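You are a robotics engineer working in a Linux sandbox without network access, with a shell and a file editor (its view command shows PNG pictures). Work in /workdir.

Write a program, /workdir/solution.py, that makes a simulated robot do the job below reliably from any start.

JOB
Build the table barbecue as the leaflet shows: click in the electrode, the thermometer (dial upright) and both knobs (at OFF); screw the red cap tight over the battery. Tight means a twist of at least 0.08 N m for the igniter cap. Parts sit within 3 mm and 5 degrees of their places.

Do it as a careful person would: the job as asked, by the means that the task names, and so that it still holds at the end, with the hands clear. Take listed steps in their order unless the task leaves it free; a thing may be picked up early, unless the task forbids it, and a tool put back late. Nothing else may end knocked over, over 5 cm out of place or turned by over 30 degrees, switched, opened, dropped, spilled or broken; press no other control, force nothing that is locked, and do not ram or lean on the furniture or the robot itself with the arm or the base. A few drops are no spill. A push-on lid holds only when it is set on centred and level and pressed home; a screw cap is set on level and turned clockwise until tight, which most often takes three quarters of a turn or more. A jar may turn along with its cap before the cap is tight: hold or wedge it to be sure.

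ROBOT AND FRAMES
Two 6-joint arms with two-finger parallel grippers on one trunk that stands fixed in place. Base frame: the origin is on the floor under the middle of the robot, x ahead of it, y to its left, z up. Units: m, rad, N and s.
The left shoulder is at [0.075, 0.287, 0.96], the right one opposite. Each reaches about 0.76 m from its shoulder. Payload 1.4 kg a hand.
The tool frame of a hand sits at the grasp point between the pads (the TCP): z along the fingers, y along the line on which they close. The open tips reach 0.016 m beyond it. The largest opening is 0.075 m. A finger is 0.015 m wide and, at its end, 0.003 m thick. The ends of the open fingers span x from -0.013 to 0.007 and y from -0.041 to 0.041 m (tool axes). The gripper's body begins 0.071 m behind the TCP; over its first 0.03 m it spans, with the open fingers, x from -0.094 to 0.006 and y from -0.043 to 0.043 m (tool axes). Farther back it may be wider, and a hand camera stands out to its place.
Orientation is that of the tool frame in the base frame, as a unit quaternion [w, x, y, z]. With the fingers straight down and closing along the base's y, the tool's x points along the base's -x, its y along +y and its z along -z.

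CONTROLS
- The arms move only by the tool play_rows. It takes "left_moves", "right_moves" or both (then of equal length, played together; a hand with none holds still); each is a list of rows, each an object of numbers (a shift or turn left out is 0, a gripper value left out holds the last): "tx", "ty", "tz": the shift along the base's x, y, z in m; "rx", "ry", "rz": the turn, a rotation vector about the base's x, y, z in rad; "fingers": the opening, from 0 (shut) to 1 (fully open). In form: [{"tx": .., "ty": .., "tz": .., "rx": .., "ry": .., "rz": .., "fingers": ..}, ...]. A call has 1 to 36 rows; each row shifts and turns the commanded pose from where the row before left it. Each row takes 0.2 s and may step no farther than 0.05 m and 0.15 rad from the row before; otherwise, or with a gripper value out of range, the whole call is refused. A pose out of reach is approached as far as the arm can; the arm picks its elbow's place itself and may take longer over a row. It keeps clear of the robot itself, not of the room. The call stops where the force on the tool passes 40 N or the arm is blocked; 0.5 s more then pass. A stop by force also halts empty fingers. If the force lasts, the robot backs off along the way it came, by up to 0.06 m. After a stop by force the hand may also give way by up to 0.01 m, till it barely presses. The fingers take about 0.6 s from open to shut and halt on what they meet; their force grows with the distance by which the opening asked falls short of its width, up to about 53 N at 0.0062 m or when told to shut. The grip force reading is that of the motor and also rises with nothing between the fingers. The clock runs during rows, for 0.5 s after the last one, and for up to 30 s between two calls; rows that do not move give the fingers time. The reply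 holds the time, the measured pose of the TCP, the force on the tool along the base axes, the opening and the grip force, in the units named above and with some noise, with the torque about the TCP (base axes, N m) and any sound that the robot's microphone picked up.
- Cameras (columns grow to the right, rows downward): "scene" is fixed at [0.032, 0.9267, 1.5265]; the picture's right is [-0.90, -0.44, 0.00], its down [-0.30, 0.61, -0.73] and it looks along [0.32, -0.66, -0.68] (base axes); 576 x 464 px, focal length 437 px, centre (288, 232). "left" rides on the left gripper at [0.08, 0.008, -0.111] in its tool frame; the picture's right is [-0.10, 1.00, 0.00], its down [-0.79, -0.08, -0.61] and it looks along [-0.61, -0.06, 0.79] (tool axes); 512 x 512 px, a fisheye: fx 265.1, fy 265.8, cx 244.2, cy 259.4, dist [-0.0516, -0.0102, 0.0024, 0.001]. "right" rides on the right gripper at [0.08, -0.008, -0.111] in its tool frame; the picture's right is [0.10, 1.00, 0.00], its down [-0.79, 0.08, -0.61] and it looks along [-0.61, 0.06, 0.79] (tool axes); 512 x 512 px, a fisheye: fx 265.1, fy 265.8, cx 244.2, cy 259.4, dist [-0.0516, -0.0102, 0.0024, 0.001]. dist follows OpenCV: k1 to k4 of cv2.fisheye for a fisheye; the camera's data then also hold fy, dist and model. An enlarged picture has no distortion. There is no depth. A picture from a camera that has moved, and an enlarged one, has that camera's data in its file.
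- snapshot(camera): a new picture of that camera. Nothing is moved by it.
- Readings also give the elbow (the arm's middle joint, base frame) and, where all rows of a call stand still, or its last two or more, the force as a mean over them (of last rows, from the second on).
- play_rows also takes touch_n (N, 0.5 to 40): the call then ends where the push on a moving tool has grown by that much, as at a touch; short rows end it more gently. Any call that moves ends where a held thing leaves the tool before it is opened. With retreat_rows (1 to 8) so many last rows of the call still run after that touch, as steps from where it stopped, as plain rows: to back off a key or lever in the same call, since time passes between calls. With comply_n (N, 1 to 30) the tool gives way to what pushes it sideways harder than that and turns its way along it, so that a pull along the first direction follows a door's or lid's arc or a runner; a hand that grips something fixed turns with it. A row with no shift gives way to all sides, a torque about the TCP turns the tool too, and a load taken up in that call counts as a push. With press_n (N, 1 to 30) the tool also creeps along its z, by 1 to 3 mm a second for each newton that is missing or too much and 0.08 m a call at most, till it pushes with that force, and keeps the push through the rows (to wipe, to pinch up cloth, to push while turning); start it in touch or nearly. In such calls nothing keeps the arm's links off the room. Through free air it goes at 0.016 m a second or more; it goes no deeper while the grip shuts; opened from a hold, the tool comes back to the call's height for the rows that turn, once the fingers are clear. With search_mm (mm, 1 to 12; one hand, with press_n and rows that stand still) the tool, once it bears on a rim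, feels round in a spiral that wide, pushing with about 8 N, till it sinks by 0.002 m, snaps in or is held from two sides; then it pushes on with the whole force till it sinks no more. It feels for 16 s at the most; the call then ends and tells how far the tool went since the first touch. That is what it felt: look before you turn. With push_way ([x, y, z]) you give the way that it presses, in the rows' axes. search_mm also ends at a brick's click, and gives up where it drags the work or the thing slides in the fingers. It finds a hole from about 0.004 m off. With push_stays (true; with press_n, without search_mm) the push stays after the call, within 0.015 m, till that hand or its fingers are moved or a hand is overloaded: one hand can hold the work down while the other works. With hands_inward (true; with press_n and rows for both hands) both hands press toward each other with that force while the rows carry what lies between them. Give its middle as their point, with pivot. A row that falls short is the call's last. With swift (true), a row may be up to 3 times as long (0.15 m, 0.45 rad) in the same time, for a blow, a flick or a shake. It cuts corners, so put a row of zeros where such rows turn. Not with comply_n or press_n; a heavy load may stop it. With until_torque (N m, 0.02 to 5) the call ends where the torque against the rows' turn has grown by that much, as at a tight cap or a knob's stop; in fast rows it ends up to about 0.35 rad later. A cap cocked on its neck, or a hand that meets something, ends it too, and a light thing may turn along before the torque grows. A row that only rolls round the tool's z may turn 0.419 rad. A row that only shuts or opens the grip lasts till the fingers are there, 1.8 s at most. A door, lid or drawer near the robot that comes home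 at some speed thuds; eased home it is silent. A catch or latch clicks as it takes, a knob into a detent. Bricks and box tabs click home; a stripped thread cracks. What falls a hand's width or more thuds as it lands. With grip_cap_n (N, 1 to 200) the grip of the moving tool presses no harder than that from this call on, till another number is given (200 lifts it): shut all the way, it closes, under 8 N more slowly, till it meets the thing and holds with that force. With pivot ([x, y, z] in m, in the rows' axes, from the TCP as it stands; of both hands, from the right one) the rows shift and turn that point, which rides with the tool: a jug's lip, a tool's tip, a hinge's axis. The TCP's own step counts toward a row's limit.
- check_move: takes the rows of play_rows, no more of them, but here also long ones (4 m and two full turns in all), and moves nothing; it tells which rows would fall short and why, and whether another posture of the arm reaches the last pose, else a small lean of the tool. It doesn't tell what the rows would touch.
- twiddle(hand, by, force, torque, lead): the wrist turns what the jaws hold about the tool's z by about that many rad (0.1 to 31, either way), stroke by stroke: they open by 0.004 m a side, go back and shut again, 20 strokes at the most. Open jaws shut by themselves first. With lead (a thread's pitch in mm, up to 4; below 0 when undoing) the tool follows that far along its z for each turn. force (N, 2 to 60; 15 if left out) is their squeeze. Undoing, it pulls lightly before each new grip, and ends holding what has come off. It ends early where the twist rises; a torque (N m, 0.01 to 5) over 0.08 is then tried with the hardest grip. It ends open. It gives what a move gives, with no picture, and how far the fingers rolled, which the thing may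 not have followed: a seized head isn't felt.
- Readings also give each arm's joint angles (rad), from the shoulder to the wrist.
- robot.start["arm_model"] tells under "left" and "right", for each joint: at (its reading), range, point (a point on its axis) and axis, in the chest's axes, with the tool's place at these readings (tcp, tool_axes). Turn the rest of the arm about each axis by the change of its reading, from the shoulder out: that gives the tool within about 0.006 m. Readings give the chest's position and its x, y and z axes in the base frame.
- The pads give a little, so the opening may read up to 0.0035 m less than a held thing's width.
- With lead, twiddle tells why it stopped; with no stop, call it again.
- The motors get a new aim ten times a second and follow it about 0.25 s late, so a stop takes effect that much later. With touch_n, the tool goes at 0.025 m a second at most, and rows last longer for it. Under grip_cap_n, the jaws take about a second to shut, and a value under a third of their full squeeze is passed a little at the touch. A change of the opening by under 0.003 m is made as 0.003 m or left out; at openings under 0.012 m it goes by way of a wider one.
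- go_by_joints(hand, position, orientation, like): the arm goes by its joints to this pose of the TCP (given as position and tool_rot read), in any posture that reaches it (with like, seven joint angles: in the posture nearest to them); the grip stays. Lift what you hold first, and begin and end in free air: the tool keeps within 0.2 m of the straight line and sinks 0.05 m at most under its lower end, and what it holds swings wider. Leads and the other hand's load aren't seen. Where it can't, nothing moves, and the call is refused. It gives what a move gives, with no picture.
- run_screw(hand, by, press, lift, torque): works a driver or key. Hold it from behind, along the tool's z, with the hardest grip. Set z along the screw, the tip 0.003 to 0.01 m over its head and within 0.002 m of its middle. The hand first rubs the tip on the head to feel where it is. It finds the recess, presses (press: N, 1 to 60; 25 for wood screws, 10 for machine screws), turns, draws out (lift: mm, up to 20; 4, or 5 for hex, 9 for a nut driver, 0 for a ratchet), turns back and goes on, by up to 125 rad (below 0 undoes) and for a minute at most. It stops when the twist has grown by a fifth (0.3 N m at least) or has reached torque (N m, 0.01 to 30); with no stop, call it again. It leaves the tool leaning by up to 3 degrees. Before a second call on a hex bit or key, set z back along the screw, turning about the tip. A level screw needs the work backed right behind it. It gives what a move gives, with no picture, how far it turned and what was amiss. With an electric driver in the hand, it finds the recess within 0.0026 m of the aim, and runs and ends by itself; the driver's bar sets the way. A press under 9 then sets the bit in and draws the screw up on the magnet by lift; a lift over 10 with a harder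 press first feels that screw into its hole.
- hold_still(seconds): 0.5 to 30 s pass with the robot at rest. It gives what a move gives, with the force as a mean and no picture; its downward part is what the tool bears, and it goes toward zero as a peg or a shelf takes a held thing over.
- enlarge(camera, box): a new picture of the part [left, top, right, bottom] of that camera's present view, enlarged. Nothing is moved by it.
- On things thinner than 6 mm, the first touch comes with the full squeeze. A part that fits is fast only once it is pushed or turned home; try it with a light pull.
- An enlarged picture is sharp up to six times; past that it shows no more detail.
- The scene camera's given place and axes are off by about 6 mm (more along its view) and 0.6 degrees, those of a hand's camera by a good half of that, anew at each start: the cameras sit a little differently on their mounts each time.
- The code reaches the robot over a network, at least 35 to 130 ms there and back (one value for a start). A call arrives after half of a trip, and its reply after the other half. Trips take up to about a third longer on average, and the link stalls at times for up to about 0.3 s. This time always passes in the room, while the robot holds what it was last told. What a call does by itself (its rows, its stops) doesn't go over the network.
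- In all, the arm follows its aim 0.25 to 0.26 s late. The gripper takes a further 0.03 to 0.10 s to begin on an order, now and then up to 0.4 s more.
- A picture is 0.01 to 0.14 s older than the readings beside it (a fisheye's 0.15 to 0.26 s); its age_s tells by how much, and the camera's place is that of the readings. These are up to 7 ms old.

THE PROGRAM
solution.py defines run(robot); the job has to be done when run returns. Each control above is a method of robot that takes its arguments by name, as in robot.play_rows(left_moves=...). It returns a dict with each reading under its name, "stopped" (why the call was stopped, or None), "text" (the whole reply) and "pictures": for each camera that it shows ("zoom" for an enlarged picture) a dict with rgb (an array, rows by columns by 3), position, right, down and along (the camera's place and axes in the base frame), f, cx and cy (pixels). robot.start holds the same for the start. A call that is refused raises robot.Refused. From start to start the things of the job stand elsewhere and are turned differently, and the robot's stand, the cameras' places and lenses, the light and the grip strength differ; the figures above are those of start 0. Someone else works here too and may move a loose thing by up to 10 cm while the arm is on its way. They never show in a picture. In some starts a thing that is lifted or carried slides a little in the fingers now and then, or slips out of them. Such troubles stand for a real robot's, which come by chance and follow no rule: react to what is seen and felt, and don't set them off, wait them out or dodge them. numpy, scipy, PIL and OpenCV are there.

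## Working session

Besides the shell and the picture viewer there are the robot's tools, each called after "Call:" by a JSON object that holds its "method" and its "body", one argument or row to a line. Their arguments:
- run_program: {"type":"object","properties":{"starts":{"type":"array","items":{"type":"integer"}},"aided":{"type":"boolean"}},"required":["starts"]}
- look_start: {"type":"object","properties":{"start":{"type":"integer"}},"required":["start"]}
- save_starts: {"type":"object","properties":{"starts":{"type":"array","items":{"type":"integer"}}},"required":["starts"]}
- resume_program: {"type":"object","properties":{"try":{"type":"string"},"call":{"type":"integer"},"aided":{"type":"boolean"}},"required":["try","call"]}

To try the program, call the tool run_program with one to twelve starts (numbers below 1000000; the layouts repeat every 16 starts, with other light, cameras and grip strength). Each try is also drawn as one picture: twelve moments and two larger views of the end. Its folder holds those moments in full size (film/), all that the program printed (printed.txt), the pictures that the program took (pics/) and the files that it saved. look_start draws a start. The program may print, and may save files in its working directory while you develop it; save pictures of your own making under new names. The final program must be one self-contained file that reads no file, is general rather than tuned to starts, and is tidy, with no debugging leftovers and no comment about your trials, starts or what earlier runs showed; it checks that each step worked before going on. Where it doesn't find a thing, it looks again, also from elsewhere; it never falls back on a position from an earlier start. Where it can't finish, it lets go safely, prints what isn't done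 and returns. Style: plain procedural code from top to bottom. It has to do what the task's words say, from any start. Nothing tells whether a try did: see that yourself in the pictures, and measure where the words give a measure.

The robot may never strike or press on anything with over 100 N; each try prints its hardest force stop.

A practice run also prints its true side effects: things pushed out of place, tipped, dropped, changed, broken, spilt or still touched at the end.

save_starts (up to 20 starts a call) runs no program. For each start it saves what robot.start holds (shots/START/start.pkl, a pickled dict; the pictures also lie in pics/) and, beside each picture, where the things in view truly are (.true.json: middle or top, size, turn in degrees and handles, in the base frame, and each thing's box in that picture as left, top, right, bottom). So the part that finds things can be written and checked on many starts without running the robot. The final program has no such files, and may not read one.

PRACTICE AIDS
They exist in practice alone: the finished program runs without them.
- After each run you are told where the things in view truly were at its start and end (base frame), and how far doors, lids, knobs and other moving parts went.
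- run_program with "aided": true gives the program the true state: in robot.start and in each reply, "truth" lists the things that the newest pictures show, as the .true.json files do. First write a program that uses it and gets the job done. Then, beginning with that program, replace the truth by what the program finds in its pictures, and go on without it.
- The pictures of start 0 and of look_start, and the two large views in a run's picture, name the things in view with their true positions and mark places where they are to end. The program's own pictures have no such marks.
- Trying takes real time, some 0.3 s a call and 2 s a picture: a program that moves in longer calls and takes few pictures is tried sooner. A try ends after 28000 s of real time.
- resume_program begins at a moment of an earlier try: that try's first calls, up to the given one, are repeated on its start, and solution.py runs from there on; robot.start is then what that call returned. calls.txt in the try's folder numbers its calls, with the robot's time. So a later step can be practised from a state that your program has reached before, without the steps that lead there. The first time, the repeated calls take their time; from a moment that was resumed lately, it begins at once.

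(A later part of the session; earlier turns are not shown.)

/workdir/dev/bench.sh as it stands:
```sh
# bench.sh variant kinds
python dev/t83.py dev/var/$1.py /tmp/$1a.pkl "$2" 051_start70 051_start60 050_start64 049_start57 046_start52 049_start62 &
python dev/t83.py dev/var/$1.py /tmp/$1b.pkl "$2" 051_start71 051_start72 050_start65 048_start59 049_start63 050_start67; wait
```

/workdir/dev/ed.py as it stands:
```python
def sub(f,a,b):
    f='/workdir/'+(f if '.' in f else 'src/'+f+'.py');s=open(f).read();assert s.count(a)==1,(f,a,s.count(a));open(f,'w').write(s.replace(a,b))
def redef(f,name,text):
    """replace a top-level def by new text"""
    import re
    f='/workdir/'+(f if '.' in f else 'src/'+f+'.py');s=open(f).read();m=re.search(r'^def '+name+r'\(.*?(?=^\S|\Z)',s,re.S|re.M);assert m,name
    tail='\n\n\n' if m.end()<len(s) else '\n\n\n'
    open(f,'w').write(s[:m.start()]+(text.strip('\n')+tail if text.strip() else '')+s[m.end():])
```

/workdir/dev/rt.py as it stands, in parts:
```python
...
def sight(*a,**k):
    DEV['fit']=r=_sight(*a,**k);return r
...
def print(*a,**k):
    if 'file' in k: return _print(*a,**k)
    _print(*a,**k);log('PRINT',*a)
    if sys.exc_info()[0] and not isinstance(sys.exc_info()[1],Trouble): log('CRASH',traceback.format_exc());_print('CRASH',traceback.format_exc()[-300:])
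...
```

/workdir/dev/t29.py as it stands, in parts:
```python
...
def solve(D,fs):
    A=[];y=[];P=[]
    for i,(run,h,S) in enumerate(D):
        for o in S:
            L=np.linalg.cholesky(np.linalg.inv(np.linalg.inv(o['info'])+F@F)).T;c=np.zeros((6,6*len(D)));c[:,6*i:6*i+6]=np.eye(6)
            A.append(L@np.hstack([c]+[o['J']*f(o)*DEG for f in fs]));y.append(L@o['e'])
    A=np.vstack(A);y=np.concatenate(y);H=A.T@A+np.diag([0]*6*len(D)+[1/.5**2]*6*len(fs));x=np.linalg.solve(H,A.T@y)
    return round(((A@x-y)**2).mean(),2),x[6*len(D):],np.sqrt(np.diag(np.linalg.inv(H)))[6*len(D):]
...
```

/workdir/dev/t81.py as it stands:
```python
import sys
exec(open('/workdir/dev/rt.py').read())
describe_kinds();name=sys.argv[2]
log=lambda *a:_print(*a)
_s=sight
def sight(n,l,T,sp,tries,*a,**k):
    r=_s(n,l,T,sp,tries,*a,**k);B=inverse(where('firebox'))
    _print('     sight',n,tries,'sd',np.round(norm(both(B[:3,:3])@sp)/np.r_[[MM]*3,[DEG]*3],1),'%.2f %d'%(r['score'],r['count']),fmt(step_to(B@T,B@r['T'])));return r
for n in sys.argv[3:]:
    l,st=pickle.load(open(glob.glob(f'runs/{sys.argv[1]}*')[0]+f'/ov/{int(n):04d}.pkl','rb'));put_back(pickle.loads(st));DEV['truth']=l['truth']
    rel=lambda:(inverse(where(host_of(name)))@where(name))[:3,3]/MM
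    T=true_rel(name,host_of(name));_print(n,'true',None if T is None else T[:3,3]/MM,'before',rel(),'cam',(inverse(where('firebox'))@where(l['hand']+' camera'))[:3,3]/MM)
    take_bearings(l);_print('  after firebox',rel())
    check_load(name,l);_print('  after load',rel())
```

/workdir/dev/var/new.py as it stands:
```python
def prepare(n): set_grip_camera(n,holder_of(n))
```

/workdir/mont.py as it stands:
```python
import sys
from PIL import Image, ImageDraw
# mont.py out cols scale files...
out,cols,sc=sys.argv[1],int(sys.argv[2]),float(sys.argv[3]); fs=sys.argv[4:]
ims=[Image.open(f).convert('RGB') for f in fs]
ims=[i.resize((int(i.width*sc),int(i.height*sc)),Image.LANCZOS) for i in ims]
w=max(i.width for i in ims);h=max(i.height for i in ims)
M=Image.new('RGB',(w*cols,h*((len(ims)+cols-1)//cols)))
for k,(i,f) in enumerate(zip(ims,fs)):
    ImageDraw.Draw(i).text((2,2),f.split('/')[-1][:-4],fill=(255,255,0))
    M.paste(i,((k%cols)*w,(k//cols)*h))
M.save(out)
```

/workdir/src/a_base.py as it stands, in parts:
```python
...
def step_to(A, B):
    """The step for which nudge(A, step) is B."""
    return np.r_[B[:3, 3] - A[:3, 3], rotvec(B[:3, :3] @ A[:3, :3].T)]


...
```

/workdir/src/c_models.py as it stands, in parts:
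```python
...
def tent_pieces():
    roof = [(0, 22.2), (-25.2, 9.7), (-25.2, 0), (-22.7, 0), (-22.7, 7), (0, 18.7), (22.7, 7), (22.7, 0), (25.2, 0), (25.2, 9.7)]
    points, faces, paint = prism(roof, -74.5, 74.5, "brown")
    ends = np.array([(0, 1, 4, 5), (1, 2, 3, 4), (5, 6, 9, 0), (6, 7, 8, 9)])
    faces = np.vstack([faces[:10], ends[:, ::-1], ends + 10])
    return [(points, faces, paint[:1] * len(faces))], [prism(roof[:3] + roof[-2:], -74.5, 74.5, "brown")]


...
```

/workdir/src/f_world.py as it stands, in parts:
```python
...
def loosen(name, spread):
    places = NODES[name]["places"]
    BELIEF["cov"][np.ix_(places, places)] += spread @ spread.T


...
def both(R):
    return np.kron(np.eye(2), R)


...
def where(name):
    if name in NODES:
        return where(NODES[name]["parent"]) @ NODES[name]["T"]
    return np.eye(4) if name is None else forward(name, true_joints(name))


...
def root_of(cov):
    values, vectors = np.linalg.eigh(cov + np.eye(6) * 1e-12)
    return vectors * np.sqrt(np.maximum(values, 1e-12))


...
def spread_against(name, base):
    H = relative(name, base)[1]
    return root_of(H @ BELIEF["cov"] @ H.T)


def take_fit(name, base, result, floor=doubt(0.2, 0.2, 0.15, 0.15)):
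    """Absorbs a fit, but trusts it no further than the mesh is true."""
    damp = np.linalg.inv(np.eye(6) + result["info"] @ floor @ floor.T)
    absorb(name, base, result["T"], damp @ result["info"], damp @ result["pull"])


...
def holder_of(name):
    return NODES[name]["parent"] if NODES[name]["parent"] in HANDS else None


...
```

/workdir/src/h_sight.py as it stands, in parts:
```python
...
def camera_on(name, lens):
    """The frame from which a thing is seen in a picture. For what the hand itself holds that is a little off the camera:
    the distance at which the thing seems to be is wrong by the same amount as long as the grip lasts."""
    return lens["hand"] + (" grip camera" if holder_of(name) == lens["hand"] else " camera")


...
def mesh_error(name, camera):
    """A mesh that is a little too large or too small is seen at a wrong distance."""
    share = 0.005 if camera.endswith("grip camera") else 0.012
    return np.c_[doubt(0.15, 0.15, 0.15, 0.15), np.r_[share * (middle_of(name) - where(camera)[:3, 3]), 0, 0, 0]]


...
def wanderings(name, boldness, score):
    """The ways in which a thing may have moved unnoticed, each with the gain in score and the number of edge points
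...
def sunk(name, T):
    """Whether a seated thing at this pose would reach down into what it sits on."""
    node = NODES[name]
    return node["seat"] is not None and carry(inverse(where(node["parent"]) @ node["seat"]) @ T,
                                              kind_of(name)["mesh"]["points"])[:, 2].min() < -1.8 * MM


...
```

```bash
cd /workdir && python - <<'E'
import pickle,numpy as np
np.set_printoptions(precision=1,suppress=True,linewidth=200)
V={v:{x[:3]:x[3] for k in 'ab' for x in pickle.load(open(f'/tmp/{v}{k}.pkl','rb'))} for v in ['old','new']}
for k in V['old']:
    if (k[0][-2:],k[2]) in [('70',470),('57',568),('52',754),('60',572),('57',399)]:
        print(k);print(np.c_[V['old'][k],np.full(len(V['old'][k]),99),V['new'][k]])
E
W=150 ./lg 051_start70 465 500 | grep "see tent\|SEAT" | head -20;W=150 ./lg 046_start52 750 790 | grep "see tent\|SEAT" | head -14;W=150 ./lg 049_start57 565 600 | grep "see tent\|SEAT" | head -12
```

```text
('051_start70', 'tent 2', 470)
[[ 1.  -3.2  5.6  0.2 99.   1.  -0.8  2.3  0.5]
 [ 0.3 -2.6  5.2  0.3 99.   0.3 -0.7  2.4  0.6]
 [ 0.1 -2.   4.4  0.5 99.   0.1 -0.4  2.3  0.8]
 [ 0.4 -1.7  5.   0.7 99.   0.4 -0.3  3.2  0.9]
 [ 0.6  0.5  3.7 -0.9 99.   0.6  1.7  1.8 -0.9]
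 [ 0.3  2.6  8.7 -3.8 99.   0.2  1.6  4.5 -2.2]
 [ 0.4  0.6  9.6 -4.1 99.   0.4 -0.6  6.9 -3. ]
 [-0.3  1.4  9.4 -3.7 99.  -0.3  0.2  7.1 -2.9]]
('051_start60', 'tent 3', 572)
[[ 0.5  2.2 -0.1  0.4 99.   0.6  2.5 -0.5  0.5]
 [ 0.1  1.8  0.6  0.1 99.   0.1  2.3 -0.   0.1]
 [ 0.4  2.2  1.5  0.3 99.   0.4  2.8  0.7  0.3]
 [ 0.3  1.9  1.3  0.3 99.   0.3  2.7  0.3  0.3]
 [-0.1 -0.5 -2.   0.8 99.  -0.1  0.5 -3.2  0.7]
 [-0.3 -1.  -2.1  0.6 99.  -0.2 -0.  -3.4  0.4]
 [-0.1  1.2  0.2  0.6 99.  -0.   2.5 -1.   0.5]
 [-0.2  1.8  1.9  0.3 99.  -0.1  3.3  0.6  0.4]]
('049_start57', 'tent 1', 399)
[[-0.6  0.7  0.9  0.9 99.  -0.6  0.9  0.7  0.9]
 [-0.3  0.5  0.5  0.3 99.  -0.3  0.6  0.3  0.3]
 [-1.3  0.4  0.9  0.2 99.  -1.3  0.4  0.6  0.3]
 [-1.   3.3  0.6  0.4 99.  -1.   3.3  0.1  0.5]]
('049_start57', 'tent 2', 568)
[[ 0.6 -1.4  3.   0.3 99.   0.6 -1.4  2.8  0.3]
 [ 0.4 -1.8  3.3  0.5 99.   0.4 -1.8  3.2  0.5]
 [ 0.4 -0.1  4.  -1.8 99.   0.4 -0.2  3.7 -1.7]
 [ 0.4  1.2  7.3 -2.8 99.   0.3  0.7  9.1 -3.9]]
('046_start52', 'tent 1', 754)
[[-0.5  0.8  0.6  0.4 99.  -0.4  1.   0.2  0.4]
 [-0.4  0.3  0.3  0.5 99.  -0.4  0.6 -0.3  0.5]
 [-0.2  0.4  1.2  0.9 99.  -0.2  0.8  0.5  0.9]
 [-1.2 -0.1  1.9  0.5 99.  -1.2  0.5  1.1  0.5]
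 [-0.1  0.2  2.   0.1 99.  -0.   0.8  1.   0.1]
 [-0.1 -0.   2.1  0.  99.   0.1 -4.8  1.   2.3]
 [ 0.2 -0.2  0.9  0.5 99.   0.3 -5.1  0.2  2.4]]
 470 741 see tent 2 470 Z True 0.74 169 -0.0 0.2 -0.2 |-0.0 0.3 -0.3
 473 747 see tent 2 473 W True 0.66 170 -3.4 0.1 -0.7 |-0.2 0.6 0.1
 473 747 SEAT tent 2 believed -0.8 -1.9 89.6 |0.1 -0.2 -0.1 true [-1.8 1.3 84.] tilt 0 yaw -180
 475 750 see tent 2 475 W True 0.69 168 0.4 0.1 -0.5 |0.3 0.2 -0.0
 475 750 SEAT tent 2 believed -0.6 0.7 59.2 |-0.3 0.0 0.1 true [-0.9 3.3 54.] tilt 0 yaw -180
 477 753 see tent 2 477 W True 0.71 170 0.5 0.0 -0.2 |0.1 0.1 -0.0
 477 753 SEAT tent 2 believed -0.6 -1.6 27.4 |-0.4 0.2 -0.0 true [-0.7 0.3 23.] tilt 0 yaw -180
 480 756 see tent 2 480 W True 0.73 169 0.3 0.0 -0.1 |0.1 0.1 0.0
 480 756 SEAT tent 2 believed -0.4 0.7 29.0 |0.0 0.7 -0.2 true [-0.8 2.3 24.] tilt 0 yaw -180
 494 772 see tent 2 494 W True 0.67 116 2.1 -0.1 -0.1 |-1.1 -19.8 -0.4
 494 772 SEAT tent 2 believed -1.0 -1.3 -4.6 |19.1 1.1 -0.3 true [-1.6 -1.7 -33.] tilt 20 yaw -180
 496 776 see tent 2 496 W True 0.76 139 2.4 -0.1 0.1 |-0.3 2.2 -0.0
 496 776 SEAT tent 2 believed -1.5 4.0 57.9 |17.2 0.7 -0.2 true [-1.8 1.5 27.] tilt 21 yaw -180
 499 780 see tent 2 499 W True 0.71 138 0.0 -0.0 -0.1 |-0.1 -0.5 0.1
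 499 780 SEAT tent 2 believed 0.6 2.2 58.2 |4.9 -0.6 0.1 true [0.2 1.6 42.] tilt 9 yaw -180
 754 1128 see tent 1 754 Z True 0.75 168 -0.4 -0.3 -0.1 |-0.1 0.1 0.5
 758 1142 see tent 1 758 W True 0.70 164 0.0 -0.1 0.4 |-0.2 0.1 0.1
 758 1142 SEAT tent 1 believed -5.0 0.8 89.6 |0.1 0.4 -0.4 true [-4.5 -0. 89.] tilt 0 yaw -180
 760 1145 see tent 1 760 W True 0.66 167 -0.0 -0.1 0.4 |-0.2 0.0 -0.0
 760 1145 SEAT tent 1 believed 3.0 -0.2 56.3 |-0.2 -0.5 -0.1 true [3.5 -0.5 56.] tilt 0 yaw -180
 762 1146 see tent 1 762 W True 0.68 164 -0.0 -0.1 0.2 |-0.1 0.0 -0.0
 762 1146 SEAT tent 1 believed 1.2 0.0 58.2 |-0.3 -0.9 0.0 true [1.5 -0.3 57.] tilt 0 yaw -180
 764 1149 see tent 1 764 W True 0.67 143 -0.0 -0.1 0.2 |0.0 0.0 0.0
 764 1149 SEAT tent 1 believed -1.8 -1.3 30.0 |0.0 0.5 0.1 true [-0.6 -1.2 28.] tilt 0 yaw -180
 768 1154 see tent 1 768 W True 0.70 143 -0.0 -0.1 0.2 |0.0 0.0 -0.0
 768 1154 SEAT tent 1 believed 1.4 -0.2 30.0 |0.0 -0.1 0.3 true [1.5 -0.3 28.] tilt 0 yaw -180
 771 1158 see tent 1 771 W True 0.69 146 -0.0 -0.1 0.2 |-0.0 0.0 0.0
 771 1158 SEAT tent 1 believed -0.6 -0.3 30.1 |0.0 0.0 0.3 true [-0.5 -0.2 28.] tilt 0 yaw -180
 786 1176 see tent 1 786 W True 0.69 120 0.0 -0.1 0.0 |-0.0 0.0 -0.0
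 568 882 see tent 2 568 Z True 0.62 168 0.4 0.0 -0.1 |-1.0 1.3 0.0
 570 884 see tent 2 570 W True 0.64 171 -0.1 0.0 -0.2 |0.2 0.1 -0.0
 570 884 SEAT tent 2 believed 1.0 0.1 87.2 |-0.2 0.2 -0.2 true [0.4 10.2 84.] tilt 0 yaw -180
 572 888 see tent 2 572 W True 0.67 166 -0.0 -0.0 -0.1 |0.1 0.0 -0.0
 572 888 SEAT tent 2 believed -0.2 1.4 60.3 |0.5 -0.0 -0.1 true [-0.8 12.1 57.] tilt 0 yaw -180
 574 891 see tent 2 574 W True 0.63 146 3.9 -0.4 2.0 |-1.0 -14.2 -0.2
 574 891 SEAT tent 2 believed -0.8 7.7 31.0 |15.1 -0.5 -0.3 true [-1.6 9.1 8.] tilt 15 yaw -180
 578 898 see tent 2 578 W True 0.67 141 1.5 -0.1 -0.3 |-0.7 -9.3 -0.2
 578 898 SEAT tent 2 believed 0.2 6.3 29.7 |10.2 0.0 0.1 true [0.6 7.2 12.] tilt 12 yaw -179
 586 916 see tent 2 586 W True 0.71 158 -1.3 0.1 -6.6 |-0.7 -4.0 -0.2
 598 931 see tent 2 598 W True 0.76 170 -0.2 -0.1 0.4 |-0.2 0.1 0.1
 599 931 see tent 2 599 Z True 0.78 170 0.2 0.0 0.2 |-0.1 0.1 0.0
```

```bash
cd /workdir && sed -i 's/-74.5, 74.5/-74, 74/g' src/c_models.py && python dev/t81.py 046_start52 "tent 1" 771 786 | grep -v firebox; python dev/t81.py 051_start70 "tent 2" 496 499 | grep -v firebox;  python dev/t81.py 051_start60 "tent 3" 572 575 577| grep -v firebox; python mont.py v/a.png 2 1 runs/046_start52/ov/0771.png runs/046_start52/ov/0786.png runs/051_start70/ov/0496.png runs/051_start70/ov/0499.png
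```

```text
771 true [-80.5  -0.2 100. ] before [-80.5  -0.3 102. ] cam [-91.6 -96.8 227.2]
     sight tent 1 1 sd [0.2 1.2 1.5 0.2 0.2 0.2] 0.64 162 -0.1 -0.7 1.0 |0.1 -0.0 -0.0
     sight tent 1 5 sd [0.2 1.4 1.5 6.  0.2 0.2] 0.64 164 -0.0 -0.6 0.9 |0.3 -0.0 0.0
     sight tent 1 5 sd [0.3 1.5 4.3 1.6 0.4 0.4] 0.70 139 -0.0 -8.5 2.6 |2.2 -0.1 -0.0
     sight tent 1 5 sd [0.4 2.4 2.5 4.  1.  1. ] 0.72 135 -0.0 -8.2 2.3 |2.7 -0.2 0.1
see tent 1 771 W True 0.72 135 -0.0 -0.1 0.1 |0.0 -0.0 -0.0
  after load [-80.6  -0.2 102. ]
786 true [-79.5  -0.3  72. ] before [-79.7  -0.   72.6] cam [-89.7 -97.2 197.2]
     sight tent 1 1 sd [0.2 1.2 1.4 0.2 0.2 0.2] 0.70 118 0.1 0.3 -0.4 |-0.0 0.1 -0.1
see tent 1 786 W True 0.70 118 0.0 0.0 -0.0 |-0.0 0.0 -0.0
  after load [-79.3  -0.3  72.8]
496 true [-81.7   0.3  99. ] before [-81.6  -0.3 129.5] cam [-87.  -83.  261.7]
     sight tent 2 1 sd [0.2 1.  1.6 0.5 0.2 0.2] 0.69 139 0.0 2.8 -3.6 |-1.0 -0.1 0.1
see tent 2 496 W True 0.69 139 0.3 -0.0 -0.4 |0.0 0.9 0.0
  after load [-81.5   0.8 129.4]
499 true [-79.7   0.4 114. ] before [-79.7  -1.1 129.9] cam [-87.8 -54.  277.8]
     sight tent 2 1 sd [0.2 0.8 2.1 0.5 0.3 0.2] 0.70 138 0.1 0.1 -1.4 |0.4 -0.0 0.1
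see tent 2 499 W True 0.70 138 -0.1 -0.0 -0.7 |-0.1 -0.4 0.0
  after load [-79.3   0.9 129.6]
572 true [209.  48.  34.] before [210.5  46.2  31.8] cam [211.6 -54.6 154. ]
     sight tent 3 1 sd [0.6 1.6 1.7 2.  1.5 1.5] 0.73 167 -0.1 -0.4 0.1 |0.3 -0.2 -0.1
see tent 3 572 Z True 0.73 167 -0.2 0.1 -0.1 |-0.2 -0.3 -0.1
  after load [210.4  46.   31.6]
575 true [-80.8  -2.4 162. ] before [-80.1   0.8 162.2] cam [ -87.5 -101.8  282.4]
     sight tent 3 1 sd [0.2 1.4 1.5 0.2 0.3 0.2] 0.64 164 -0.1 -1.1 0.5 |-0.1 0.3 -0.1
     sight tent 3 5 sd [0.2 1.5 1.5 6.  0.3 0.2] 0.65 165 -0.1 -1.1 0.5 |-0.2 0.3 -0.1
     sight tent 3 5 sd [0.3 1.6 4.3 1.6 0.5 0.5] 0.66 164 -0.1 -1.2 0.3 |-0.3 0.6 -0.1
     sight tent 3 5 sd [0.4 2.5 2.5 4.  1.  1. ] 0.66 164 -0.2 -1.3 0.3 |-0.3 0.8 -0.1
see tent 3 575 W True 0.66 164 -0.3 0.0 -0.0 |0.2 0.1 -0.1
  after load [-80.2  -0.2 161.8]
577 true [-79.8  -1.3 131. ] before [-80.1   0.9 131.4] cam [ -88.4 -100.5  252. ]
     sight tent 3 1 sd [0.2 1.3 1.5 0.2 0.2 0.2] 0.68 167 -0.1 -1.1 0.8 |-0.2 0.1 -0.0
see tent 3 577 W True 0.68 167 -0.2 0.1 0.1 |0.1 0.1 -0.0
  after load [-79.8   0.5 131.4]
```

View /workdir/v/a.png

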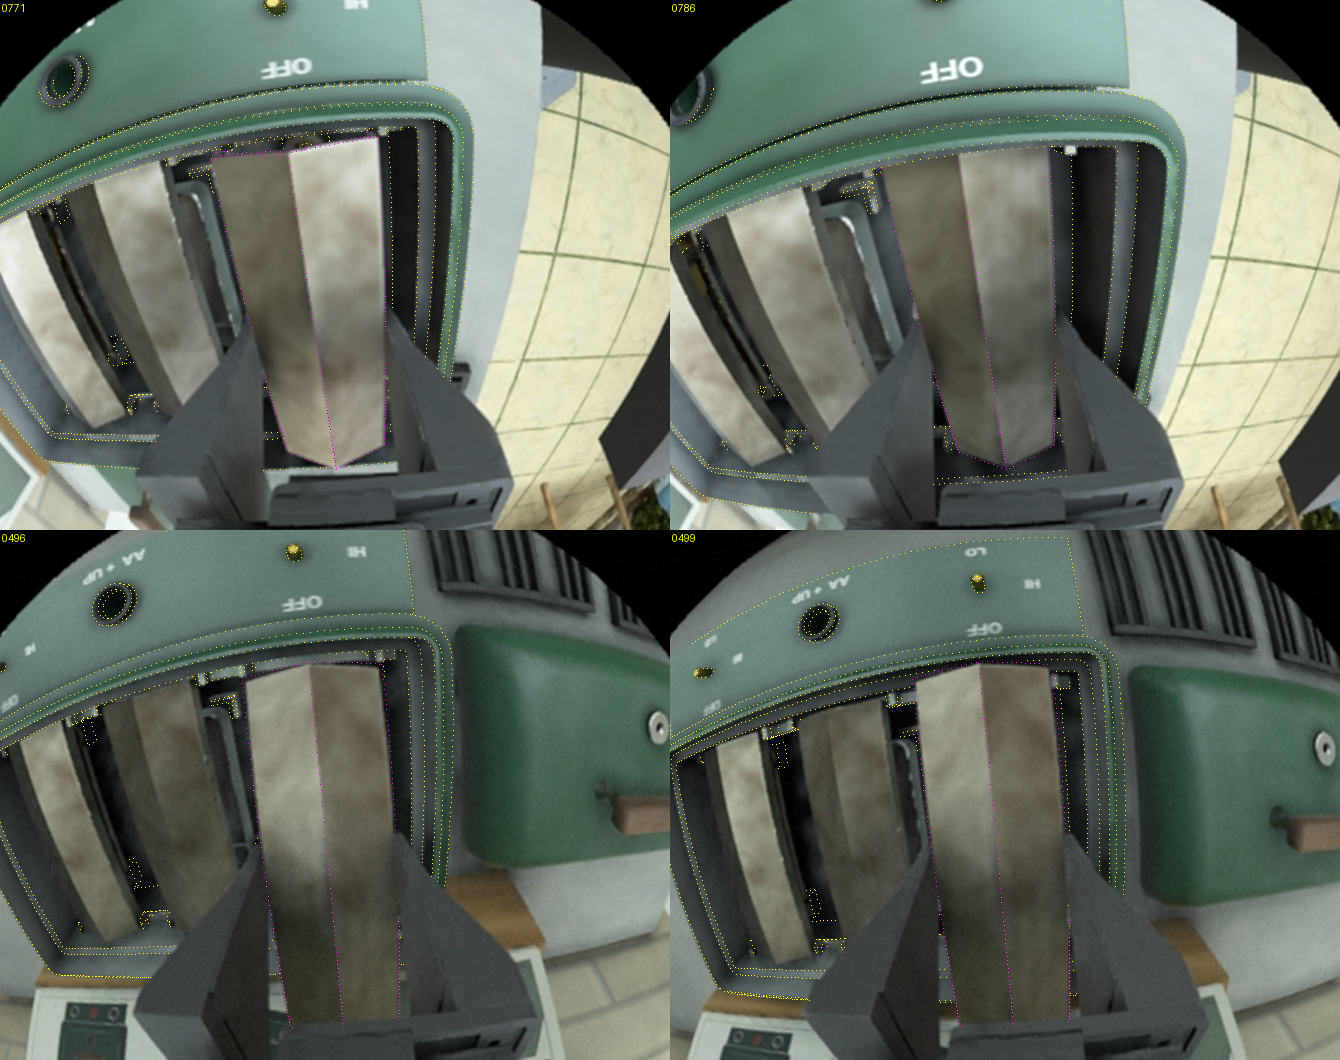

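```bash
cd /workdir && cat > /tmp/e.py <<'E'
exec(open('/workdir/dev/ed.py').read())
redef('h_sight','observe','''
def observe(name, lens, boldness=1.0, tries=5, least=0.45):
    """Corrects the belief by a thing in a picture; None if too little of it is in view, else whether it was there.

    Only a clearly better fit shows that the thing has wandered; then what was known of its pose is given up."""
    camera, turn = camera_on(name, lens), both(where(NODES[name]["parent"])[:3, :3])
    known, error = spread_against(name, camera), mesh_error(name, camera)
    cov = known @ known.T + error @ error.T
    result = first = sight(name, lens, where(name), root_of(cov), 1)
    if first["count"] < 40:
        return None
    wandered, best = None, first["score"]
    for wander, gain, count in wanderings(name, boldness, best) if best < 0.66 or tries > 9 else ():
        wide = sight(name, lens, where(name), root_of(cov + turn @ wander @ wander.T @ turn.T), tries, 0.58 if tries < 10 else 1)
        step, shown = step_to(where(name), wide["T"]), min(wide["count"] / first["count"], 1)
        far = step @ wide["info"] @ np.linalg.solve(np.eye(6) + cov @ wide["info"], step) > 20
        merit = wide["score"] * (shown ** 0.4 if holder_of(name) else 1) - (gain if far else 0.01)
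        if merit > best and shown > 0.6:
            if not far or wide["count"] > count and (wide["score"] > first["score"] + 0.2 or not sunk(name, wide["T"])):
                result, wandered, best = wide, wander if far else None, merit
    if result["score"] < least * (0.8 if name == "hood" or holder_of(name) and NODES[name]["kind"] == "grate" else 1):
        return False
    if wandered is not None:
        loosen(name, wandered)
    take_fit(name, camera, result, error)
    return True
''')
E
python /tmp/e.py; cp dev/var/new.py dev/var/n2.py; mkdir -p /tmp/w && rm -rf /tmp/w/* ; (sh dev/bench.sh n2 "tent|burner|hood|knob|therm|elec|cup" > /tmp/n2.log 2>&1 &) ; sleep 8; cat dev/t79.py; grep -n "stand" src/c_models.py | head; W=150 ./lg 051_start70 494 560 | grep -v "see firebox" | cut -c1-150 | head -40
```

```text
import sys
exec(open('/workdir/dev/rt.py').read())
describe_kinds();h=sys.argv[2]
for n in sys.argv[3:]:
    restore_ov(sys.argv[1],int(n));q=true_joints(h);F=forearm_points(h,q)
    print(n,'q',q/DEG,{k:round(clearance(F[None],[(kind_of(k)['shell'],where(k))],.2)[0]*1000) for k in things() if not holder_of(k) and k in('stand','hood','firebox')},'room',clearance(F[None],room_bodies(),.2)*1000,'all',{k:round(clearance(arm_dots(h,[q]),[(kind_of(k)['shell'],where(k))],.2)[0]*1000) for k in('stand','hood')})
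    L=carry(inverse(where('stand')),F);print(L[L[:,0].argsort()[-4:]]*1000)
67:def stand_pieces():
224:        firebox=kind(firebox_pieces()), stand=kind(stand_pieces()), rack=kind(rack_pieces()),
 494 772 see tent 2 494 W True 0.67 116 2.1 -0.1 -0.1 |-1.1 -19.8 -0.4
 494 772 SEAT tent 2 believed -1.0 -1.3 -4.6 |19.1 1.1 -0.3 true [-1.6 -1.7 -33.] tilt 20 yaw -180
 496 776 see tent 2 496 W True 0.76 139 2.4 -0.1 0.1 |-0.3 2.2 -0.0
 496 776 SEAT tent 2 believed -1.5 4.0 57.9 |17.2 0.7 -0.2 true [-1.8 1.5 27.] tilt 21 yaw -180
 497 779 > [-3.9 -1.1 0.1] w [18.3 0.9 0.7] did [-4.4 -2.3 0.4] at [-0.3 -1.1 0.3] F [-3. -0.3 -0.7] 
 498 780 > [0.2 0.8 -0.2] w [2.6 0. 0.] did [0.4 0.7 -0.3] at [0. -0.4 -0.1] F [-4.2 -0.2 -0.9] 
 498 780 home_in 2 calls [4.1 1.2 -0.1] -> [0. -0.4 -0.1] rot [-0.7 -3.9 -0.]
 499 780 see tent 2 499 W True 0.71 138 0.0 -0.0 -0.1 |-0.1 -0.5 0.1
 499 780 SEAT tent 2 believed 0.6 2.2 58.2 |4.9 -0.6 0.1 true [0.2 1.6 42.] tilt 9 yaw -180
 500 781 > [-1.7 0.7 -0.1] w [2.3 0. 0.] did [-1.6 1. 0.5] at [0.6 0.1 0.7] F [-3.8 -0.5 -0.6] 
 500 781 home_in 1 calls [2.1 -0.9 0.2] -> [0.6 0.1 0.7] rot [-0.9 -2.6 0.3]
 501 781 see tent 2 501 W True 0.71 138 -0.0 -0.0 0.0 |-0.1 -0.2 0.0
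 501 781 SEAT tent 2 believed -0.0 2.0 59.0 |3.2 -0.9 0.3 true [0.3 0.6 45.] tilt 7 yaw -180
 501 781 home_in 0 calls [2. -0.2 1.] -> [2. -0.2 1.] rot [-1.1 -3.2 0.3]
 503 784 see tent 2 503 W True 0.66 138 0.0 -0.0 0.0 |-0.0 -0.2 0.0
 503 784 SEAT tent 2 believed -0.7 0.7 36.9 |0.9 -0.1 -0.2 true [-1.7 -0.5 28.] tilt 4 yaw -180
 504 786 > [-0.7 -0.6 -7.5] did [-0.6 -0.1 -4.4] at [0.1 0.5 3.5] F [-3.8 0.4 2.6] 
 505 787 > [-0.1 -0.4 -3.2] did [-0. -0.3 -0.5] at [0.1 0.2 3.] F [-1.8 0.6 4.4] 
 506 788 > [-0.1 -0.2 -2.6] did [-0.1 -0.3 -1.4] at [-0.1 -0.2 1.6] F [-1.7 0. 5.3] 
 506 788 home_in 3 calls [0.7 0.6 7.9] -> [-0.1 -0.2 1.6] rot [-0.1 0.1 -0.3]
 507 788 see tent 2 507 W True 0.67 138 0.0 -0.0 -0.0 |-0.1 -0.1 0.0
 507 788 SEAT tent 2 believed 0.1 0.5 30.8 |0.1 -0.2 -0.2 true [-0.7 -0.5 24.] tilt 4 yaw -180
 508 790 > [-0.4 0.2 -1.4] did [-0.9 0.2 -3.2] at [-0.4 -0. -1.4] F [-0. 0.4 5.8] 
 508 790 home_in 1 calls [0.5 -0.2 1.8] -> [-0.4 -0. -1.4] rot [-0.2 -0.1 -0.2]
 509 790 see tent 2 509 W True 0.70 138 0.0 -0.0 0.0 |-0.0 -0.1 0.0
 509 790 SEAT tent 2 believed 0.1 0.5 28.0 |0.5 -0.2 -0.2 true [-0.7 -0.5 22.] tilt 4 yaw -180
 509 790 home_in 0 calls [0.5 -0.2 -1.] -> [0.5 -0.2 -1.] rot [-0.3 -0.5 -0.2]
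 510 791 > [-0.3 0.1 -2.5] did [-0.8 0.1 0.2] at [-0.3 -0.1 32.2] F [-3. 0.3 5.6] 
 511 792 > [0. 0. -2.5] did [0.1 0.3 -2.] at [-0.2 0.3 30.2] F [-3.6 0.7 5.4] 
 512 794 > [0.1 -0.2 -2.5] did [3.7 2.2 3.7] at [3.5 2.4 34.] F [-5.1 0.4 5.2] 
 512 794 lower 3 calls [0.5 -0.2 32.] -> [3.5 2.4 34.] rot [-0.4 -0.3 -1.5]
 513 794 see tent 2 513 W True 0.73 138 0.0 0.0 -0.0 |-0.0 0.0 0.0
 513 794 SEAT tent 2 believed -2.9 3.1 29.6 |0.3 -0.4 -1.6 true [-2.8 2.4 22.] tilt 4 yaw 179
 514 796 > [-3. -2.6 -0.6] w [0. 0. 1.6] did [-2.6 -1.9 0.6] at [0.6 0.9 1.3] F [2.4 0.8 0.1] 
 515 797 > [-0.5 -0.6 -1.] did [0.7 -0.1 -0.8] at [1.3 0.7 0.5] F [-3.2 1. 1.3] 
 516 798 > [-1. -0.5 -0.3] did [-1.7 -0.4 -1.2] at [-0.4 0.3 -0.7] F [2.4 1.5 2.4] 
 516 798 home_in 3 calls [3.2 2.7 0.6] -> [-0.4 0.3 -0.7] rot [0.2 0.2 0.2]
 517 798 see tent 2 517 W True 0.69 138 -0.0 0.0 0.0 |-0.0 -0.0 0.0
 517 798 SEAT tent 2 believed -0.6 0.5 28.4 |0.1 0.2 0.1 true [-1.7 -0.5 22.] tilt 3 yaw -180
 517 798 home_in 0 calls [0.5 0.5 -0.6] -> [0.5 0.5 -0.6] rot [0.2 -0.1 0.1]
```

```bash
cd /workdir && sed -n 150,324p src/j_plan.py; sed -n 60,76p src/c_models.py; grep -n -A22 "^def clearance" src/b_mesh.py
```

```text
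            price = np.where(norm(grid - grid[best]) < apart, NEVER, price)
    if name == "electrode":
        spots += [("firebox", shift(x * MM, -0.13, 0.095), 0.0) for x in (-108, -45, 45, 108)]
    return spots


def seat_stop(name, seat, ways, widths, bodies):
    """The poses in which a part can be let go at its seat, and what it costs to hold it there in each way."""
    facts, rule, host = kind_of(name), rule_of(name), host_of(name)
    poses = alike(facts, raised(seat, rule["drop"]))
    costs = hold_costs(ways, widths, where(host) @ poses, bodies)
    for roll in rule["rolls"] if costs.min() > 2 * REGRIP else ():
        rolled = alike(facts, raised(seat @ pose(rot_y(roll)), facts["shell"]["high"][0] * abs(roll)))
        poses = np.vstack([poses, rolled])
        costs = np.dstack([costs, hold_costs(ways, widths, where(host) @ rolled, bodies) + (roll / 0.1) ** 2])
    if name == "cap":
        costs[:, tilt_of(ways) < np.pi - 4 * DEG] = NEVER
    if name == "thermometer":
        slant = np.arccos(unit(carry(ways, ARMS["left"]["mount"][:3, 3]) - 0.036 * UP)[:, 2])
        costs += np.minimum((np.maximum(slant - 66 * DEG, 0) / (4 * DEG)) ** 2, 20)[:, None]
    return dict(host=host, poses=poses, costs=costs, price=0.0, exact=True)


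def present_way(name):
    """The way in which a thing is held, drawn back a little: it may drop that far when it is let go."""
    return inverse(NODES[name]["T"])[None] @ shift(0, 0, -3 * MM)


def plan_move(name, seat):
    """Chooses the hand, the way to hold the thing and where to take it: to its seat, or to a spot for a new grip."""
    facts, held, bodies = kind_of(name), holder_of(name), obstacles(name)
    ways, points, widths, own = facts["tools"], facts["points"], facts["widths"], facts["costs"] + facts["shunned"]
    if held:
        node = NODES[name]
        ways, points = np.vstack([ways, present_way(name)]), np.vstack([points, node["point"]])
        widths, own = np.r_[widths, node["width"]], np.c_[own, [NEVER, NEVER]]
        starts, first = standing(name)[None], np.full((2, len(ways), 1), NEVER)
        first[HANDS.index(held), -1] = 0
    else:
        starts = alike(facts, standing(name))
        first = hold_costs(ways, widths, starts, bodies) + own[..., None]
    stops = [seat_stop(name, seat, ways, widths, bodies)]

    def best_way():
        """The cheapest chain of grips: its cost, its first hand and way, and its stops."""
        at = np.array([stop["costs"].min(2).ravel() for stop in stops])
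        onward = np.r_[0, np.full(len(stops) - 1, NEVER)]
        for _ in range(2 * (len(stops) > 1)):
            leaving = at + own.ravel() + (at + onward[:, None]).min(0)
            onward[1:] = leaving.min(1)[1:] + [stop["price"] + REGRIP for stop in stops[1:]]
        total = at + onward[:, None] + first.min(2).ravel()
        stop, grip = np.unravel_index(total.argmin(), total.shape)
        chain = [stop]
        while chain[-1] and len(chain) < 3:
            chain.append((at + onward[:, None])[:, leaving[chain[-1]].argmin()].argmin())
        return total.min(), divmod(grip, len(ways)), [stops[k] for k in chain]

    cost, (side, way), chain = best_way()
    if cost > REGRIP + 1 and first.min() < NEVER and stops[0]["costs"].min() < NEVER:
        for host, T, price in spare_spots(name, resting(name)):
            poses = alike(facts, T)
            stops.append(dict(host=host, poses=poses, costs=hold_costs(ways, widths, where(host) @ poses), price=price,
                              exact=False))
        for _ in range(80):
            cost, (side, way), chain = best_way()
            if cost >= NEVER or all(stop["exact"] for stop in chain):
                break
            for stop in chain:
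                if not stop["exact"]:
                    stop.update(exact=True, costs=hold_costs(ways, widths, where(stop["host"]) @ stop["poses"], bodies))
    turns, seated = inverse(standing(name)) @ starts, chain[0] is stops[0]
    ends = chain[0]["poses"][None] @ inverse(turns)[:, None]
    pairs = first[side, way][:, None] + chain[0]["costs"][side, way]
    if seated and name == "thermometer":
        pairs += 2 * np.arccos(np.clip(ends[..., 0, 0], -1, 1)) ** 0.5
    start, end = np.unravel_index(pairs.argmin(), pairs.shape)
    return dict(hand=HANDS[side], tool=turns[start] @ ways[way], point=carry(turns[start], points[way]), width=widths[way],
                way=way, cost=cost, cramped=first.min(), host=chain[0]["host"], pose=ends[start, end], seated=seated)


def plan_rest(name):
    """The host and the pose in it of the handiest free spot for a held thing; the one that it came from may do.

    Where the grip does not allow it to be set down squarely, it is to be let go askew."""
    node, side = NODES[name], HANDS.index(holder_of(name))
    way, width = present_way(name), np.array([node["width"]])
    turns = [spin(a) for a in np.linspace(0, 2 * np.pi, kind_of(name)["turns"], False)]
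    for squarely in (True, False):
        if squarely:
            spots = [(host, T @ turn, price) for host, T, price in spare_spots(name, resting(name), 40, 0.02) for turn in turns]
            spots += node["origin"]
        else:
            spots = spare_spots(name, [(spin(yaw) @ T, price + 1) for T, price in releases(name, way[0], node["width"])[:20]
                                       for yaw in np.arange(0, 360, 30) * DEG], 8)
        poses = np.array([where(host) @ T for host, T, _ in spots] + [np.eye(4)])
        prices = np.array([price for _, _, price in spots] + [NEVER])
        some = np.argsort(hold_costs(way, width, poses)[side, 0] + prices)[:400]
        costs = hold_costs(way, width, poses[some], obstacles(name))[side, 0] + prices[some]
        if costs.min() < NEVER:
            return spots[some[costs.argmin()]][:2]
    raise Trouble("there is no place to set it down")


def plan_fetch(name):
    """A pinch on a thing that lies askew, from which it can be let go as nearly upright as may be."""
    R, ways = where(name)[:3, :3], []
    across = [UP] if abs(R[2, 2]) < 0.97 else [rot_z(a)[0] for a in np.arange(0, 180, 30) * DEG]
    for points, axis, width, overlap in PINCHES.get(NODES[name]["kind"], ()):
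        for jaws in unit(np.cross(R[:, 2], across)) if axis is None else [R[:, axis]]:
            if abs(jaws[2]) > 0.8:
                continue
            up = unit(UP - jaws[2] * jaws)
            frame = pose(R.T @ np.c_[np.cross(jaws, up), jaws, up])
            ways += [(shift(*np.array(point) * MM) @ frame @ tool, np.array(point) * MM, gap, cost) for point, extra in points
                     for tool, _, gap, cost in grips([((0, 0, 0), extra)], ALONG, range(-40, 61, 10), overlap, width)]
    if not ways:
        return dict(cost=NEVER)
    tools, points, widths, own = map(np.array, zip(*ways))
    costs = hold_costs(tools, widths, standing(name)[None], obstacles(name))[..., 0] + own + 0.7 * CHANCE.random(len(own))
    for way in np.flatnonzero(costs.min(0) < NEVER):
        costs[:, way] += releases(name, tools[way], widths[way])[0][1]
    side, way = np.unravel_index(costs.argmin(), costs.shape)
    return dict(hand=HANDS[side], tool=tools[way], point=points[way], width=widths[way], cost=costs.min())


def slides(name, bodies):
    """Shifts over the table for a thing, each after the cost of taking it from there, the best first."""
    facts, T, found = kind_of(name), where(name), []
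    dots = carry(T, facts["shell"]["dots"])
    tight = min(clearance(dots, bodies) - MM, 4 * MM)
    for heading in yaw_of(T) + np.radians(range(0, 360, 45 if is_round(NODES[name]["kind"]) else 90)):
        for far in (0.015, 0.025, 0.04, 0.06, 0.085, 0.11):
            move = far * rot_z(heading)[:, 0]
            if clearance(dots + move, bodies) < tight or within_table(dots + move).min() < 0:
                break
            costs = hold_costs(facts["tools"], facts["widths"], alike(facts, shift(*move) @ T), bodies) + facts["costs"][:, None]
            found.append((20 * far + min(costs.min(), 30 - 200 * clearance(dots + move, bodies, 0.05)), move))
    return sorted(found, key=lambda slide: slide[0])


def finger_spots(name, way):
    """Where the shut fingertips can be set to slide a thing this way: behind it, or pressed on it."""
    middle = middle_of(name) * (1, 1, 0) + table_height() * UP
    reach = ((carry(where(name), kind_of(name)["shell"]["dots"]) - middle) @ way).max()
    spots = [(middle - (reach + back) * way + 4 * MM * UP, False) for back in (7 * MM, 12 * MM, 18 * MM)]
    if NODES[name]["kind"] == "tent" and reach < 0.04:
        spots.append((middle - 4 * MM * way + 20 * MM * UP, True))
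    return spots + [(middle + (reach - 0.017) * way + 3 * MM * UP, True)] * (name == "cup")


def plan_push(name):
    """How the shut fingers can slide a thing to where it is easier to take; they come and go along their own length."""
    bodies, best, hand, pushes = obstacles(name), dict(cost=NEVER), hand_at(0.0), kind_of(name)["pushes"]
    turns = np.array([pose(rot_z(yaw) @ rot_x(roll) @ pointing(0, pitch)) for yaw, roll, pitch in np.radians(list(
        itertools.product(range(0, 360, 30), (0, -22, 22, -45, 45), (-25, 0, 25, 45))))])
    lowest = hand["hull"][(turns[:, 2, :3] @ hand["hull"].T).argmin(1)]
    turns = np.array([T @ shift(*-tip) for T, tip in zip(turns, lowest) if tip[2] > 0])
    for after, move in slides(name, bodies)[:12]:
        for spot, pressed in finger_spots(name, unit(move)) if after < best["cost"] else ():
            starts = shift(*spot) @ turns
            slack = clearance(carry(starts, hand["shell"]["dots"]), [(kind_of(name)["shell"], where(name))], 0.02)
            ends = np.array([shift(*move + max(gap, 0) * unit(move)) @ T for T, gap in zip(starts, slack)])
            stations = np.array([starts @ shift(0, 0, -0.04), starts, (starts + ends) / 2, ends, ends @ shift(0, 0, -0.04)])
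            costs = reach_costs(stations[[0, 1, 3, 4]], 0).max(1) + 2 * (np.pi - tilt_of(starts)) ** 2
            costs += (20 * RIG["daring"] + 6 * pushes) * CHANCE.random(costs.shape)
            worth = (costs.min(0) < NEVER) & (pressed | (slack > 3 * MM))
            if worth.any():
                costs[:, worth] += crowding(clearance(carry(stations[:, worth], hand["shell"]["dots"]), bodies).min(0) - MM, 9 * MM)
                side, k = np.unravel_index(np.where(worth, costs, NEVER).argmin(), costs.shape)
                if costs[side, k] < NEVER and after + 0.2 * costs[side, k] + pressed < best["cost"]:
                    best = dict(cost=after + 0.2 * costs[side, k] + pressed, hand=HANDS[side], pressed=pressed, move=move,
                                tools=inverse(where(name)) @ stations[[1, 3], k])
    return best


                         block(s * 25.9, 1.1 + e * 53.9, 6.4, 1.25, 29.5, 37.6, "steel"),
                         block(s * 31.1, 1.1 + e * 48.7, 1.25, 6.4, 29.5, 37.6, "steel")]
            fittings += [prism([(e * x, 81.4), (e * x - 3, 77.4), (e * x - 3, 68.7), (e * x + 3, 68.7), (e * x + 3, 77.4)],
                               s * 72.4 - 3.3, s * 72.4 + 3.3, "steel") for x in (29.1, 50.9, 109.1)]
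    return [body] + fittings, walls + fittings


def stand_pieces():
    foot = block(0, 0, 66.7, 215, 0, 89, "beech")
    leaflet = turned(block(0, 0, 1.5, 205, 0, 292.4, "paper"), rot_y(0.286), (-67, 0, 90))
    behind = prism([(-72, 0), (66, 0), (66, 375), (12, 375), (-72, 90)], -217, 217, "beech")
    return [foot, leaflet], [behind]


def rack_pieces():
    wood = block(0, 0, 25, 55, 0, 24, "beech")
    return [wood] + [lathe([(r, 24), (r, 24.1)], "black", 0, y, sides=12) for r, y in ((2.5, -29), (7, 31))], [wood]
94:def clearance(points, bodies, enough=0.03):
95-    """The least distance, up to enough, of each set of points (..., n, 3) from bodies given as (shell, pose)."""
96-    flat = points.reshape(-1, 3).astype(np.float32)
97-    least = np.full(len(flat), enough, np.float32)
98-    for body, T in bodies:
99-        corners = carry(T, np.stack(np.meshgrid(*zip(body["low"], body["high"])), -1).reshape(-1, 3))
100-        near, back = np.arange(len(flat)), inverse(T).astype(np.float32)
101-        for k in (2, 1, 0):
102-            column = flat[near, k]
103-            near = near[(column < corners[:, k].max() + enough) & (column > corners[:, k].min() - enough)]
104-        for first in range(0, len(near), 4000):
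105-            some = near[first:first + 4000]
106-            heights = body["planes"][:, :3] @ carry(back, flat[some]).T + body["planes"][:, 3:]
107-            least[some] = np.minimum(least[some], np.maximum.reduceat(heights, body["starts"]).min(0))
108-    return least.reshape(points.shape[:-1]).min(-1)
109-
110-
```

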